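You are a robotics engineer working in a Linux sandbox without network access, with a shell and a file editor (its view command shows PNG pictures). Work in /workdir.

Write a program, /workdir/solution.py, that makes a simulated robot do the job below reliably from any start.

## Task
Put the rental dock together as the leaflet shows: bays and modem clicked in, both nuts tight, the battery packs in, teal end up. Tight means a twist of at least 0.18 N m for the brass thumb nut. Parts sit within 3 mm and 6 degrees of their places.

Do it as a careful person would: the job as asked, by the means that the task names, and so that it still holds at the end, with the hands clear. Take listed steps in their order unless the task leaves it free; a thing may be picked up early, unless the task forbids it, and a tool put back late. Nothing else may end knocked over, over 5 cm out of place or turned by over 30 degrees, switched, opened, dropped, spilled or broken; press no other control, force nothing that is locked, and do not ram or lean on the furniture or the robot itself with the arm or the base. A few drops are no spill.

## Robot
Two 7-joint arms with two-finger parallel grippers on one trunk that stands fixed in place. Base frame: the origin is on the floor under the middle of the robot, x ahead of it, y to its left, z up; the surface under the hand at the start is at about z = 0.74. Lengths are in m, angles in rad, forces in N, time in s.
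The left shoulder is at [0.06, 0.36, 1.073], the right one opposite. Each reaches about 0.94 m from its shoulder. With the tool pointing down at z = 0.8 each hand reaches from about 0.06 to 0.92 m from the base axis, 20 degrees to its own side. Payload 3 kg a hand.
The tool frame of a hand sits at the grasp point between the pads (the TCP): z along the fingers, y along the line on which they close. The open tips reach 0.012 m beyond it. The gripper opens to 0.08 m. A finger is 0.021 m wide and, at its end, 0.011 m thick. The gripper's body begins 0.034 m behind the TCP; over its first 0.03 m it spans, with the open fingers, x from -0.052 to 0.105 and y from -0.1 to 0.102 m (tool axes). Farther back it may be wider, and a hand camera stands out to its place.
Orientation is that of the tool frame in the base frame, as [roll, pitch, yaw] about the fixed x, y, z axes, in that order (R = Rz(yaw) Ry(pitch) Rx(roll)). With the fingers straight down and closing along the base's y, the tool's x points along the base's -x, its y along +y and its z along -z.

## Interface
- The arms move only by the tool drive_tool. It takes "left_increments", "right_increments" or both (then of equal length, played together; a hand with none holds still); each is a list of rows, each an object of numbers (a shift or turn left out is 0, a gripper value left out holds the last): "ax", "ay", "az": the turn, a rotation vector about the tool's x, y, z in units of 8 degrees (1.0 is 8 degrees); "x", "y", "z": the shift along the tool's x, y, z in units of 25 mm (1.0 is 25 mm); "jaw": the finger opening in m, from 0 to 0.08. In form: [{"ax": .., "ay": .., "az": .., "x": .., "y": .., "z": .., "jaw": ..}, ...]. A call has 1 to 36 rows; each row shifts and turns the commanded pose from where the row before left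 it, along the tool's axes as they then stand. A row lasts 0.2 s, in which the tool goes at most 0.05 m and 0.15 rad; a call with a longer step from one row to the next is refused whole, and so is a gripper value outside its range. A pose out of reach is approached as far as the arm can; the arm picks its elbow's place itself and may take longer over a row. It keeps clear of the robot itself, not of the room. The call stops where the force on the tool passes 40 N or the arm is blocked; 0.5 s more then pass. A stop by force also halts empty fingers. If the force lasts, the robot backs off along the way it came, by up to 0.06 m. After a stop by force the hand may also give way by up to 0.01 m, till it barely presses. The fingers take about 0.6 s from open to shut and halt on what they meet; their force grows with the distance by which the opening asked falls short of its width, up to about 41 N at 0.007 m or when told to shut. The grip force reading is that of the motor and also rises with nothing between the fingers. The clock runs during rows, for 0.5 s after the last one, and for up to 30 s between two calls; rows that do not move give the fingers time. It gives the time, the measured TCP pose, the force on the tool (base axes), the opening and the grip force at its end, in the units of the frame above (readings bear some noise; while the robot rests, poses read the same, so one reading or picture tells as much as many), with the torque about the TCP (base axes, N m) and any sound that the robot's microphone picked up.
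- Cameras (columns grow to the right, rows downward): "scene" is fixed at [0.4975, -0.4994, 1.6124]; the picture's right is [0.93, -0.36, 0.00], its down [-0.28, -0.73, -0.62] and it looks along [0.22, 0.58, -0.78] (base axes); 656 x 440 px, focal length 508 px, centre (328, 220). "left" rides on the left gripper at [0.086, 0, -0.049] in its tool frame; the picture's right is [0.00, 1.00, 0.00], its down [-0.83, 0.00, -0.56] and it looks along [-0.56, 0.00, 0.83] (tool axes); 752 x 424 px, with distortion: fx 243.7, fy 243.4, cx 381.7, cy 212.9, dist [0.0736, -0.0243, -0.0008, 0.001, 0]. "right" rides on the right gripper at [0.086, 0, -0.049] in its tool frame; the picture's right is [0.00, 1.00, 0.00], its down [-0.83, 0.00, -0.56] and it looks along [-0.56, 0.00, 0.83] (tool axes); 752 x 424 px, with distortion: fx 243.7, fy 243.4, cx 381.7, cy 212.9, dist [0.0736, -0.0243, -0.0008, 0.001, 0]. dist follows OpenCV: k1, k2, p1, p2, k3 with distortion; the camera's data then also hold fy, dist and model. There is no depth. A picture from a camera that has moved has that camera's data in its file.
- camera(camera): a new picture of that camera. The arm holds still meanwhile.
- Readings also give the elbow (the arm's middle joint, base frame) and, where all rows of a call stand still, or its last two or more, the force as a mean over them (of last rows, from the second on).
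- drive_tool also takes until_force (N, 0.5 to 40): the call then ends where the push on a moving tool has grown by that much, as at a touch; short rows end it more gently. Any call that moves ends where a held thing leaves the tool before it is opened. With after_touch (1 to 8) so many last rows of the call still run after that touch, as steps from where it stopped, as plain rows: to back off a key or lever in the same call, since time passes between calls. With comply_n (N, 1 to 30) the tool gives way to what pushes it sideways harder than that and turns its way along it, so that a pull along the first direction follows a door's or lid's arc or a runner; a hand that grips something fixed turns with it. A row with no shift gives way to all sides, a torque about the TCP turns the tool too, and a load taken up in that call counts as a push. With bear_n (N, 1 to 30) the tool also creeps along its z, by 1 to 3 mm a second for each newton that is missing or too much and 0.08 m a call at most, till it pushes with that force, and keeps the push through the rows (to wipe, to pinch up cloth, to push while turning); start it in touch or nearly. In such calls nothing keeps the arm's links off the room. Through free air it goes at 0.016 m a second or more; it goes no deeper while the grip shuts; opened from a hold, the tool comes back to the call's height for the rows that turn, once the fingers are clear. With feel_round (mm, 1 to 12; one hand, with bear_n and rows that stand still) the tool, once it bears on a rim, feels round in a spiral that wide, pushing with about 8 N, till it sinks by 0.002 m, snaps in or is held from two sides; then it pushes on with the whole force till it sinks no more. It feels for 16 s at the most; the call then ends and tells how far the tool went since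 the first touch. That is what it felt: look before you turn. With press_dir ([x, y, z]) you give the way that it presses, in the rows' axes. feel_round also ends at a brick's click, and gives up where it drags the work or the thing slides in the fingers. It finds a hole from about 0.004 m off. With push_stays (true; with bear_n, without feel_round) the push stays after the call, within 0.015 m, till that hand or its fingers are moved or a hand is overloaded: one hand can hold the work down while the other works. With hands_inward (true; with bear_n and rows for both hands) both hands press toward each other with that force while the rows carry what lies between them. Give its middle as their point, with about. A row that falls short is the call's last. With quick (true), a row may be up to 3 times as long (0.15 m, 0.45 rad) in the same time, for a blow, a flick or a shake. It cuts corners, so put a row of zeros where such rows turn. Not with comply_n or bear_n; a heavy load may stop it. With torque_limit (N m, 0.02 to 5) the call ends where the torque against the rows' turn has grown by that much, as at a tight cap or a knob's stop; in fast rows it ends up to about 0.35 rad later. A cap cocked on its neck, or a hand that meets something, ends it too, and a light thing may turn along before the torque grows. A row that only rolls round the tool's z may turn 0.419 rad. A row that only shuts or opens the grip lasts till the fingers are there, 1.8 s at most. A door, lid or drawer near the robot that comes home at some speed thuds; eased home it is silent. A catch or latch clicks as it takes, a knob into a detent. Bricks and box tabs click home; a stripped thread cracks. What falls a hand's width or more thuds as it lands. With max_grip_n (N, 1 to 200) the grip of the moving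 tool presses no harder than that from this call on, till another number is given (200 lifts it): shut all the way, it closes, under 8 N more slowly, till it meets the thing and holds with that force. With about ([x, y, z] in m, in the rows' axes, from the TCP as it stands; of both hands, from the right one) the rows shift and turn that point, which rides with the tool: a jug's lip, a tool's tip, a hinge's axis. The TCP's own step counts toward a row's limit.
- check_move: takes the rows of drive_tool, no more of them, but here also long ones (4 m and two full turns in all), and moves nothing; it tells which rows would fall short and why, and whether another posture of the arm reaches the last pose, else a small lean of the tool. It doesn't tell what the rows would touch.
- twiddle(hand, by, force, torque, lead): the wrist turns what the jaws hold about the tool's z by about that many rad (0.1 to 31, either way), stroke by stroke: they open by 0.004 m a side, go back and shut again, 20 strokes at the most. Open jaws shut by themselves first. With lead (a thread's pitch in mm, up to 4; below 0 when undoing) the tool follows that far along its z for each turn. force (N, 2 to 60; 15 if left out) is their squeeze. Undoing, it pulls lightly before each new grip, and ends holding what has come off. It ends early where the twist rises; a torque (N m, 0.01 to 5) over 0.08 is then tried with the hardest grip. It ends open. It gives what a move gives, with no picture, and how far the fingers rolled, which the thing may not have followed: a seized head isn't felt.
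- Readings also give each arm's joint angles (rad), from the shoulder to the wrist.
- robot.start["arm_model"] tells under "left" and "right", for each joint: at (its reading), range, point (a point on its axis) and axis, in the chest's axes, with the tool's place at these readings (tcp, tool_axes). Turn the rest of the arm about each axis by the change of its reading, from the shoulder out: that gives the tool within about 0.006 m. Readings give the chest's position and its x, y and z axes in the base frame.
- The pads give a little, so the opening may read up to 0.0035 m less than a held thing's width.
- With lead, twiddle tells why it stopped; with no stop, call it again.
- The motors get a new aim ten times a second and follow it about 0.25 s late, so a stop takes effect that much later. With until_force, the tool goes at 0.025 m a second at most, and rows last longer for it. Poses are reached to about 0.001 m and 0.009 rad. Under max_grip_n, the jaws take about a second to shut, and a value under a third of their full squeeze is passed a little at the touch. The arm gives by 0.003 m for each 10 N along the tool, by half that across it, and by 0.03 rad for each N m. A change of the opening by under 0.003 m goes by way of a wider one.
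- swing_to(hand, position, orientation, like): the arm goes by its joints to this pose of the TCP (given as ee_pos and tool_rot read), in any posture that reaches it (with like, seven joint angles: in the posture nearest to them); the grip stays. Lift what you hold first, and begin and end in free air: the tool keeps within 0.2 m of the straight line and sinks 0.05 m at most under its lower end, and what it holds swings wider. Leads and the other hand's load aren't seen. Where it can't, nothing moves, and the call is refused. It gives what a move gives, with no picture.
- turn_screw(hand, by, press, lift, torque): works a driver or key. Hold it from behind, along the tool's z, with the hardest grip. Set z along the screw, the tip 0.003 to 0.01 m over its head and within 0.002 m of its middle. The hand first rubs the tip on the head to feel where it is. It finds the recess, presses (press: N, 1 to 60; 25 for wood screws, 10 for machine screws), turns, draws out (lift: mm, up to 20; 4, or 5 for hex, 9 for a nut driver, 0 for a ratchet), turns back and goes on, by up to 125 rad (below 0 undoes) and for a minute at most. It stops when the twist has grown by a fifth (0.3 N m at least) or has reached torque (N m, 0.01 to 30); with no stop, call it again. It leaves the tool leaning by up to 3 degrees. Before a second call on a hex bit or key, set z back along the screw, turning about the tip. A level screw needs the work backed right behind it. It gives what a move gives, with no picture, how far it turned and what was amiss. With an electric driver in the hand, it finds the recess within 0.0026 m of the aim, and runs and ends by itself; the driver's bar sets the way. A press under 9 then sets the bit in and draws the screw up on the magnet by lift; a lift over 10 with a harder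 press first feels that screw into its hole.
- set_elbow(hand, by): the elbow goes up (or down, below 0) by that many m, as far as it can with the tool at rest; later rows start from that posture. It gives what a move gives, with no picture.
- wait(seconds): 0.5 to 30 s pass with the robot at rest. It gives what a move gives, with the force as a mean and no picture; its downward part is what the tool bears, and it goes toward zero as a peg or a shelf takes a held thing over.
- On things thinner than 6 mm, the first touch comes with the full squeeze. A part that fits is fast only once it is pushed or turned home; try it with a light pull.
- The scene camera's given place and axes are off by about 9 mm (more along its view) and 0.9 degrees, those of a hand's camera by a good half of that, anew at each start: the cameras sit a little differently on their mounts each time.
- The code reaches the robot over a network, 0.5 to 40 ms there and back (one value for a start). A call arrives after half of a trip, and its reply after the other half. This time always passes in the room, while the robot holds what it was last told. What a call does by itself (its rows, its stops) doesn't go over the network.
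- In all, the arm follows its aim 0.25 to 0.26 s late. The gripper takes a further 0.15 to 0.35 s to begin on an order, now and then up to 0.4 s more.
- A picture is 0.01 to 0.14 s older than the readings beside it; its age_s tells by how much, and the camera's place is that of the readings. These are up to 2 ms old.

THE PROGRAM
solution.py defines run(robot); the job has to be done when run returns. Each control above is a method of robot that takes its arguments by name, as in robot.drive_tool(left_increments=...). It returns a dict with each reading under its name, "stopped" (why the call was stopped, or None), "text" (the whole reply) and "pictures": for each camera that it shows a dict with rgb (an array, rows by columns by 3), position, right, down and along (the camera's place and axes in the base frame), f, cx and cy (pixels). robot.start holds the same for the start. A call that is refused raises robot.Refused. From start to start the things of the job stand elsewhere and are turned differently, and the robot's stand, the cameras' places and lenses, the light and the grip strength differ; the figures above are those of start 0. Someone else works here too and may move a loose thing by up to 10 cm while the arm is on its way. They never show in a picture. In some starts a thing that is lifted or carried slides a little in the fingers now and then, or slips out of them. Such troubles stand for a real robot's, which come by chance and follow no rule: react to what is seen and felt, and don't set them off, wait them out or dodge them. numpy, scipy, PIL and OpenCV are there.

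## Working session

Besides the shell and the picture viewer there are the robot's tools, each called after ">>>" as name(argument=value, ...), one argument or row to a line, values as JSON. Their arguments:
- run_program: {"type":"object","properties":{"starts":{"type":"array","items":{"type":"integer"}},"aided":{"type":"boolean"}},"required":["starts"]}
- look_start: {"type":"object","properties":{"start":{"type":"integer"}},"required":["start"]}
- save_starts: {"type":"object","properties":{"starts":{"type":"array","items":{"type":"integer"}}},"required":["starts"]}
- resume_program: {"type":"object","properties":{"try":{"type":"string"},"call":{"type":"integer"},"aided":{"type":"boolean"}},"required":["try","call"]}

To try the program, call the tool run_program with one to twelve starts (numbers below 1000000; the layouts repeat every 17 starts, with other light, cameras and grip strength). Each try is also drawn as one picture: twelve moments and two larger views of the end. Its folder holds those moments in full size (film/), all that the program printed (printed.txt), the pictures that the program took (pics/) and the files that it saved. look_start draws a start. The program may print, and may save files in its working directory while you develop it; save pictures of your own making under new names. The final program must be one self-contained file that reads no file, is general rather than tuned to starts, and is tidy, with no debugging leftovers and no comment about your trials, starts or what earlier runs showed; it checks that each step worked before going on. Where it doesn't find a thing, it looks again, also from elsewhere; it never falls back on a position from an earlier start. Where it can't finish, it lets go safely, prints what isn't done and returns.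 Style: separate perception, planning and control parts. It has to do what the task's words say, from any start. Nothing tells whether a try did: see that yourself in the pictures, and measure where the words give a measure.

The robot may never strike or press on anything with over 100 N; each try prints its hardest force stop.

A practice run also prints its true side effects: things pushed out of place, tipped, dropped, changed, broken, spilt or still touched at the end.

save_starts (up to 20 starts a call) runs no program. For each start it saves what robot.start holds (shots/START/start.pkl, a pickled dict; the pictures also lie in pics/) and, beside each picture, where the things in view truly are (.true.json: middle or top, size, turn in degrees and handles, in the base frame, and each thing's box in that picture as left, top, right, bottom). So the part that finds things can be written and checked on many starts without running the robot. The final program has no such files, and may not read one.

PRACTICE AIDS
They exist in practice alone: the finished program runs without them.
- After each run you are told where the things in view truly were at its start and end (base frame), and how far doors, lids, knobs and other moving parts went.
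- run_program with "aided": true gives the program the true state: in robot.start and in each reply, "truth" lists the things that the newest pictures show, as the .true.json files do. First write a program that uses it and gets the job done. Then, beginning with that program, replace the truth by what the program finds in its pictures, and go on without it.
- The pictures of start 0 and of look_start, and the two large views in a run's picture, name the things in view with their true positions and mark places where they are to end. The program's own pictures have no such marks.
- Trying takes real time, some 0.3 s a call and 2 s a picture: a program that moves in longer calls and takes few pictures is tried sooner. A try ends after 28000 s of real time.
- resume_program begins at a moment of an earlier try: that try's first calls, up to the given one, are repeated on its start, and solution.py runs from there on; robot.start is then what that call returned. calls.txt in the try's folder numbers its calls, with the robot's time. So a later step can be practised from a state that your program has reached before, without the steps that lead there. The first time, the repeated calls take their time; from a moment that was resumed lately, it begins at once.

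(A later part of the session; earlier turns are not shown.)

View /workdir/tmp/a.png

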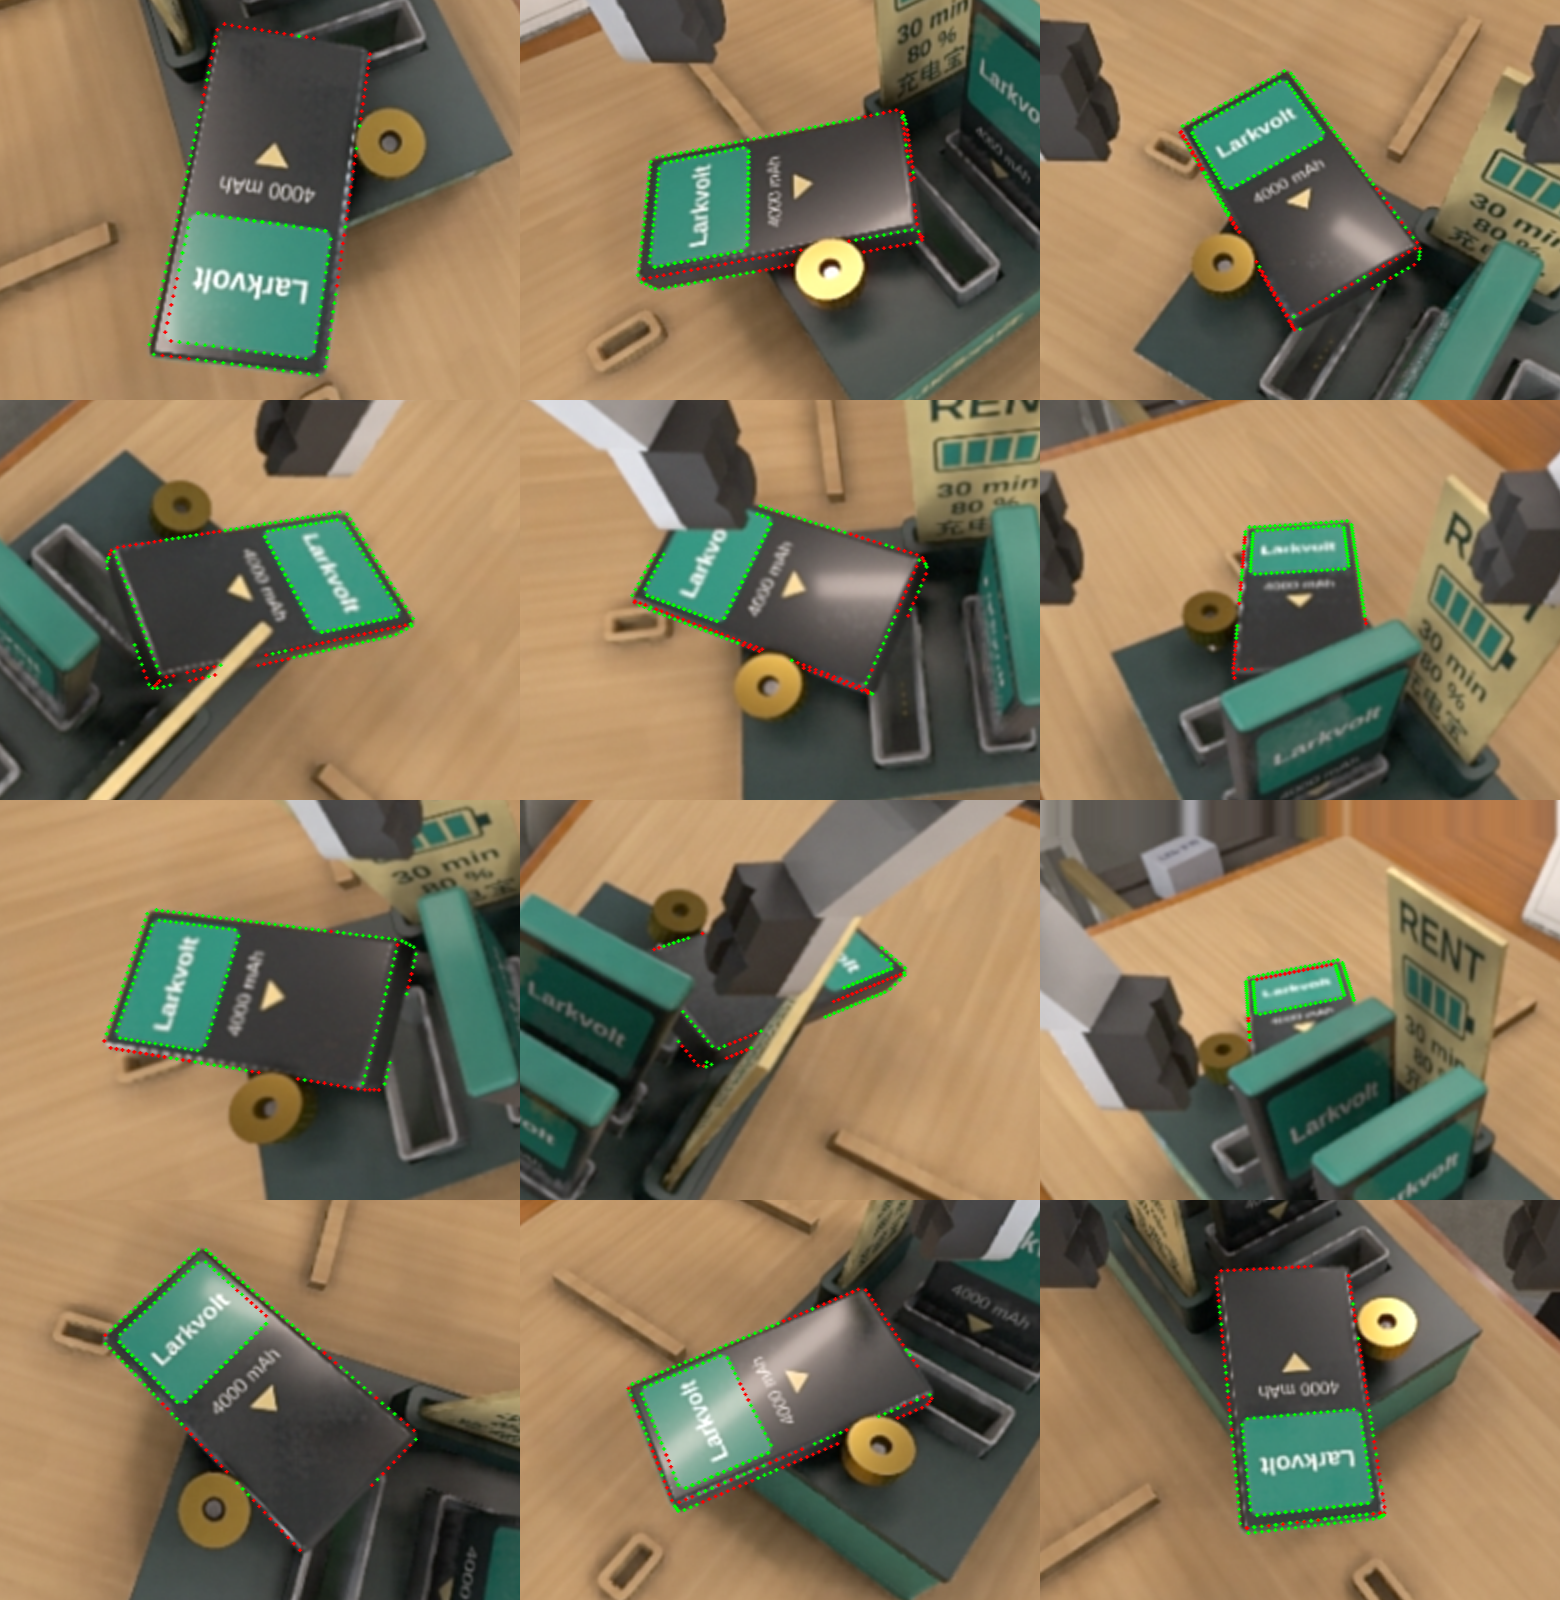

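```bash
cd /workdir && wc -l src/* && cat src/00_geometry.py src/10_kit.py
```

```text
   80 src/00_geometry.py
  212 src/10_kit.py
  689 src/20_perception.py
  349 src/30_planning.py
  198 src/40_control.py
  407 src/50_job.py
 1935 total
"""Puts the power bank rental dock together.

The file has five parts: geometry, the kit's drawings, perception, planning and control.
The job itself, which ties them together, stands at the end.
"""
from collections import namedtuple
from contextlib import contextmanager
from functools import lru_cache
from itertools import groupby, product

import cv2
import numpy as np
from scipy.ndimage import gaussian_filter
from scipy.spatial.transform import Rotation

# ======================================================================================
# Geometry: poses are 4 x 4 matrices, lengths are in metres, angles in radians.
# ======================================================================================

MM = 0.001
X, Y, Z = np.eye(3)


def shift(vector):
    pose = np.eye(4)
    pose[:3, 3] = vector
    return pose


def turn(rotation_vector):
    pose = np.eye(4)
    pose[:3, :3] = cv2.Rodrigues(np.asarray(rotation_vector, float))[0]
    return pose


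def inverse(pose):
    result = np.eye(4)
    result[:3, :3] = pose[:3, :3].T
    result[:3, 3] = -pose[:3, 3] @ pose[:3, :3]
    return result


def apply(pose, points):
    return np.asarray(points) @ pose[:3, :3].T + pose[:3, 3]


def nudge(step):
    """The pose of a small step given as shift and rotation vector."""
    return shift(step[:3]) @ turn(step[3:])


def raised(pose, height):
    return shift(Z * height) @ pose


def rotation_between(first, second):
    """Rotation vector, in the first pose's axes, that turns it into the second."""
    return Rotation.from_matrix(first[:3, :3].T @ second[:3, :3]).as_rotvec()


def unit(vectors):
    return vectors / np.sqrt(dot(vectors, vectors) + 1e-24)[..., None]


def dot(first, second):
    return np.einsum("...i,...i->...", first, second)


def wrap(angle, period=2 * np.pi):
    return (angle + period / 2) % period - period / 2


def heading(pose):
    return np.arctan2(pose[1, 0], pose[0, 0])


def tilt(pose):
    return np.arccos(np.clip(pose[2, 2], -1, 1))


# ======================================================================================
# The kit's drawings, in millimetres. A shape's origin is the middle of its underside and
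# its axes are those of the finished dock: x to the back, y to the left, z up.
# ======================================================================================

COLOURS = {
    "room": (75, 70, 64), "wood": (178, 134, 88), "table": (135, 77, 36),
    "teal": (48, 122, 103), "circuit": (43, 78, 47), "steel": (150, 146, 138),
    "grey": (140, 133, 128), "yellow": (230, 180, 52), "brass": (140, 106, 40), "knurl": (190, 120, 26),
    "green": (52, 66, 62), "black": (30, 29, 27), "card": (228, 192, 121),
    "shade": (40, 39, 38), "bore": (85, 58, 20), "plug": (100, 85, 70), "hand": (1, 1, 1),
}
MATERIALS = list(COLOURS)
SHEEN = {"black": 0.02, "teal": 0.04, "brass": 0.1, "knurl": 0.04, "steel": 0.1, "circuit": 0.04, "plug": 0.1,
         "shade": 0.015, "yellow": 0.04, "green": 0.01, "bore": 0.03}

Solid = namedtuple("Solid", "material low high round")
Edges = namedtuple("Edges", "point along first second radius solid")


def box(material, middle, size, bottom, top, round_=False):
    middle, half = np.array(middle, float), np.array(size, float) / 2
    return [Solid(MATERIALS.index(material), np.r_[middle - half, bottom] * MM,
                  np.r_[middle + half, top] * MM, round_)]


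def cylinder(material, middle, diameter, bottom, top):
    return box(material, middle, (diameter, diameter), bottom, top, True)


def tube(material, middle, size, wall, bottom, top):
    (x, y), (length, width) = middle, size
    return [solid for side in (-0.5, 0.5) for solid in
            box(material, (x + side * (length - wall), y), (wall, width), bottom, top)
            + box(material, (x, y + side * (width - wall)), (length, wall), bottom, top)]


def box_edges(solid, spacing, radii):
    """Points along a box's rounded edges, each with the normals of its two faces. Print has sharp edges."""
    middle, half = (solid.low + solid.high) / 2, (solid.high - solid.low) / 2
    axes, radii = np.eye(3), radii * (half[1] > 0.2 * MM)
    for a, sign_b, sign_c in product(range(3), (-1, 1), (-1, 1)):
        span, radius = half[a] - 2.5 * MM, radii[a]
        first, second = sign_b * axes[a - 1], sign_c * axes[a - 2]
        if span > 0.6 * MM:
            for place in np.linspace(-span, span, 2 + int(2 * span / spacing)):
                yield (middle + (first + second) * (half - radius) + place * axes[a],
                       axes[a], first, second, radius)


def cylinder_edges(solid, spacing, radii):
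    """Points on a cylinder's rims, and on its axis for the outline of its side."""
    middle, half = (solid.low + solid.high) / 2, (solid.high - solid.low) / 2
    for angle in np.linspace(0, 2 * np.pi, max(10, int(7 * half[0] / spacing)), endpoint=False):
        out = np.array([np.cos(angle), np.sin(angle), 0])
        for face in (Z, -Z):
            yield middle + (out + face) * (half - radii[0]), np.cross(Z, out), out, face, radii[0]
    span = half[2] - 2.5 * MM
    if span > 0.6 * MM:
        for place, along in product(np.linspace(-span, span, 2 + int(2 * span / spacing)), (Z, -Z)):
            yield middle + place * Z, along, 0 * Z, 0 * Z, half[0]


class Shape:
    """A union of boxes and upright cylinders, with sample points along its edges.

    rounding is the radius of the edges, or three of them for those along x, y and z."""

    def __init__(self, solids, spacing=3.0, rounding=0.3):
        self.materials, self.lows, self.highs, self.rounds = map(np.array, zip(*solids))
        self.low, self.high = self.lows.min(0), self.highs.max(0)
        self.middle, self.size = (self.low + self.high) / 2, self.high - self.low
        samples = [(*edge, index) for index, solid in enumerate(solids) for edge in
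                   (cylinder_edges if solid.round else box_edges)(solid, spacing * MM, np.ones(3) * rounding * MM)]
        self.edges = edges = Edges(*map(np.array, zip(*samples)))
        self.corners = edges.point + edges.radius[:, None] * (edges.first + edges.second)


def surface(shape, spacing):
    """Points all over the faces of a shape's solids."""
    points = []
    for low, high, round_ in zip(shape.lows, shape.highs, shape.rounds):
        grid = np.array(list(product(*(np.linspace(a, b, 2 + int((b - a) / spacing)) for a, b in zip(low, high)))))
        grid = grid[((grid == low) | (grid == high)).any(1)]
        if round_:
            outward = (grid - (low + high) / 2) * (1, 1, 0)
            grid += unit(outward) * abs(outward).max(1, keepdims=True) - outward
        points.extend(grid)
    return np.array(points)


class Part(Shape):
    """A part of the kit. Its hull, of one colour class, is what the search looks for;
    half_turn says that it is the same when turned by 180 degrees about its z."""

    def __init__(self, name, solids, hull, spacing, rounding, half_turn=True):
        super().__init__(solids, spacing, rounding)
        self.name, self.half_turn = name, half_turn
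        self.skin = surface(self, 1.5 * spacing * MM)
        self.hull = Shape(hull, max(hull[0].high - hull[0].low) / MM / 4, 0)
        self.round = hull[0].round


class Thing:
    """A shape at a pose in the robot's base frame."""

    def __init__(self, shape, pose):
        self.shape, self.pose = shape, pose

    @property
    def middle(self):
        return apply(self.pose, self.shape.middle)

    @property
    def points(self):
        return apply(self.pose, self.shape.corners)

    @property
    def bottom(self):
        return self.points[:, 2].min()


def at(place, height=0):
    return shift(np.r_[place, height] * MM)


ORIGIN = (0, 0)
BAY_PLACES = [(-15, 45), (-15, 0), (-15, -45)]
STUD_PLACES = [(-15, 95), (-15, -95)]
MODEM_PLACE, SIGN_PLACE = (44, 70), (48.1, 0)
FLOOR, RIM, SOCKET_TOP, MODEM_SOCKET_TOP, STUD_TOP = 12, 46, 23, 20.5, 71
PLATE, HOLDER_TOP, BAY_FLOOR = 6, 26, 8

CASE = Part(
    "case",
    tube("teal", ORIGIN, (130, 230.1), 3.6, 0, RIM) + box("circuit", ORIGIN, (122, 221.7), 1, FLOOR)
    + [wall for place in BAY_PLACES for wall in tube("steel", place, (77.2, 30.5), 2.5, FLOOR, SOCKET_TOP)]
    + tube("steel", MODEM_PLACE, (12.7, 26.5), 1.8, FLOOR, MODEM_SOCKET_TOP)
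    + [solid for place in STUD_PLACES for solid in
       cylinder("brass", place, 13.7, FLOOR, RIM - 0.4) + cylinder("steel", place, 7.5, RIM - 0.4, STUD_TOP - 1.3)],
    box("teal", ORIGIN, (130, 230), 0, RIM), 5, (0, 0, 3.2), half_turn=False)
COVER = Part(
    "cover",
    box("green", (-58.2, 0), (13.8, 230.5), 0, PLATE) + box("green", (43.2, 0), (43.8, 230.5), 0, PLATE)
    + [solid for side in (-1, 1) for solid in
       box("green", (0, side * 22.5), (130.2, 19.3), 0, PLATE)
       + box("green", (0, side * 86.55), (130.2, 57.4), 0, PLATE)]
    + [hole for place in STUD_PLACES for hole in cylinder("black", place, 9.9, PLATE - 1, PLATE + 0.05)]
    + tube("green", SIGN_PLACE, (18, 71), 5, PLATE, HOLDER_TOP)
    + box("black", SIGN_PLACE, (8, 61), PLATE, PLATE + 1),
    box("green", ORIGIN, (130, 230), 0, PLATE), 5, 0.3, half_turn=False)
BAY = Part("bay", tube("grey", ORIGIN, (70.2, 23.3), 1.65, 0, 50) + box("grey", ORIGIN, (68, 21), 0, 2)
           + box("shade", ORIGIN, (64, 16.3), 47.2, 47.3), box("grey", ORIGIN, (70, 23), 0, 50), 2.5, (0.1, 0.1, 2.6))
MODEM = Part("modem", box("yellow", ORIGIN, (14, 30), 10, 31) + box("plug", ORIGIN, (6, 20.3), 0, 10),
             box("yellow", ORIGIN, (14, 30), 10, 31), 1.5, 1.3)
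NUT = Part("nut", cylinder("knurl", ORIGIN, 26.2, 5, 16) + cylinder("brass", ORIGIN, 26.1, 4.95, 16.05)
           + cylinder("brass", ORIGIN, 16.3, 0, 5) + cylinder("bore", ORIGIN, 8.5, -0.05, 16.1),
           cylinder("brass", ORIGIN, 26, 5, 16), 1.5, 0.15)
SIGN_PRINT = [("teal", y, 6.6, 70.7, 83.2) for y in (-14.35, -6.15, 2.05, 10.25)] + [
    ("green", -19.9, 2.5, 93.2, 104.4), ("green", 16.9, 2.4, 93.2, 102.4), ("green", 16.9, 9.9, 102.4, 104.4)]
SIGN = Part("sign", box("card", ORIGIN, (3.1, 56), 0, 110)
            + [mark for face, (ink, y, width, bottom, top) in product((-1, 1), SIGN_PRINT)
               for mark in box(ink, (face, face * y), (1.2, width), bottom, top)],
            box("card", ORIGIN, (3.1, 56), 0, 110), 3, 0.1)
PACK = Part("pack", box("black", ORIGIN, (61.7, 14.6), 0, 118) + box("teal", ORIGIN, (61.7, 14.6), 118, 120)
            + box("teal", ORIGIN, (52, 14.7), 68, 113), box("black", ORIGIN, (62, 15), 0, 120), 3, 1.2)
KIT = {CASE: 1, COVER: 1, PACK: 3, SIGN: 1, BAY: 3, MODEM: 1, NUT: 2}

# The work board with its rails and stands, on its table; the origin is the case's place on it.
BOARD_AREA = np.array([[-125, -380], [295, 380]]) * MM
BOARD = Shape(
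    box("wood", (85, 0), (420, 760), -8, 0) + box("table", (250, 0), (780, 818), -30, -8)
    + box("wood", (170, 75), (120, 10), 0, 10) + box("wood", (170, -75), (120, 10), 0, 10)
    + tube("wood", (55, 190), (18, 32), 4, 0, 8) + tube("wood", (165, -260), (15, 67), 5, 0, 25)
    + [wall for y in (-180, -235, -290) for wall in tube("wood", (-25, y), (74, 27), 3.5, 0, 28)], 8)
UPRIGHT, ON_BACK, ON_SIDE = np.eye(4), turn(Y * np.pi / 2), turn(X * np.pi / 2)
STANCES = {BAY: [UPRIGHT, ON_SIDE], MODEM: [UPRIGHT, ON_BACK], NUT: [UPRIGHT, ON_BACK], COVER: [UPRIGHT],
           SIGN: [ON_BACK], PACK: [ON_SIDE]}
STANDS = {PACK: [at((-25, y)) for y in (-180, -235, -290)], SIGN: [at((165, -260))]}
LEAFLET = Shape([stair for k in range(10) for stair in box("card", (410 + 11 * k, 0), (200, 800), 0, 30 * k + 30)], 50)
BOARD_LEVEL, BOARD_THICKNESS, RAIL_HEIGHT = 0.748, 8 * MM, 10 * MM

# The leaflet's steps. A part goes to a place in the case, or in the part of the step that
# is its host. It meets the first rim at the height entry above that place and is past
# all rims below the height inside; push seats it.
Step = namedtuple("Step", "name part host place entry inside push")
STEPS = (
    [Step(f"bay {n}", BAY, None, at(place, FLOOR), (SOCKET_TOP - FLOOR) * MM, 9 * MM, 25)
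     for n, place in enumerate(BAY_PLACES, 1)]
    + [Step("modem", MODEM, None, at(MODEM_PLACE, FLOOR), (MODEM_SOCKET_TOP - FLOOR) * MM, 7 * MM, 25),
       Step("cover", COVER, None, at(ORIGIN, RIM), (STUD_TOP - RIM) * MM, 3 * MM, 0)]
    + [Step(f"nut {n}", NUT, None, at(place, RIM + PLATE), (STUD_TOP - RIM - PLATE) * MM, 11 * MM, 0)
       for n, place in enumerate(STUD_PLACES, 1)]
    + [Step("sign", SIGN, "cover", at(SIGN_PLACE, PLATE), (HOLDER_TOP - PLATE) * MM, 4 * MM, 0)]
    + [Step(f"pack {n}", PACK, f"bay {n}", at(ORIGIN, BAY_FLOOR), (50 - BAY_FLOOR) * MM, 4 * MM, 0) for n in (2, 1, 3)])
THREAD_LEAD, THREAD_LENGTH = 1.25 * MM / (2 * np.pi), 7.5 * MM

# The gripper in its tool frame: boxes and balls for its body, a finger's thickness from root to tip.
HAND = Shape(box("hand", ORIGIN, (64, 204), -125, -33) + box("hand", ORIGIN, (92, 50), -125, -44)
             + box("hand", (7, 0), (122, 94), -125, -48)
             + box("hand", (89, 0), (42, 32), -110, -49) + box("hand", ORIGIN, (120, 120), -280, -125), 100)
HAND_BALLS, BALL_RADIUS = np.array([(0, y, -74) for y in (-57, -25, 25, 57)]) * MM, 50 * MM
FINGER_PROFILE = [(27, -40, -13), (24, -13, -9), (19, -9, -4), (15.5, -4, 1), (13.5, 1, 6), (12, 6, 12)]
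WIDEST = 0.08


def finger_shape(opening, margin=0):
    """Both fingers, oversize by a margin in millimetres on all but their inner faces."""
    inner = opening / MM / 2
    return Shape([solid for side in (-1, 1) for thickness, back, front in FINGER_PROFILE for solid in
                  box("hand", (0, side * (inner + thickness / 2 + margin)),
                      (21 + 2 * margin, thickness + 2 * margin), back, front + margin)], 100)
```

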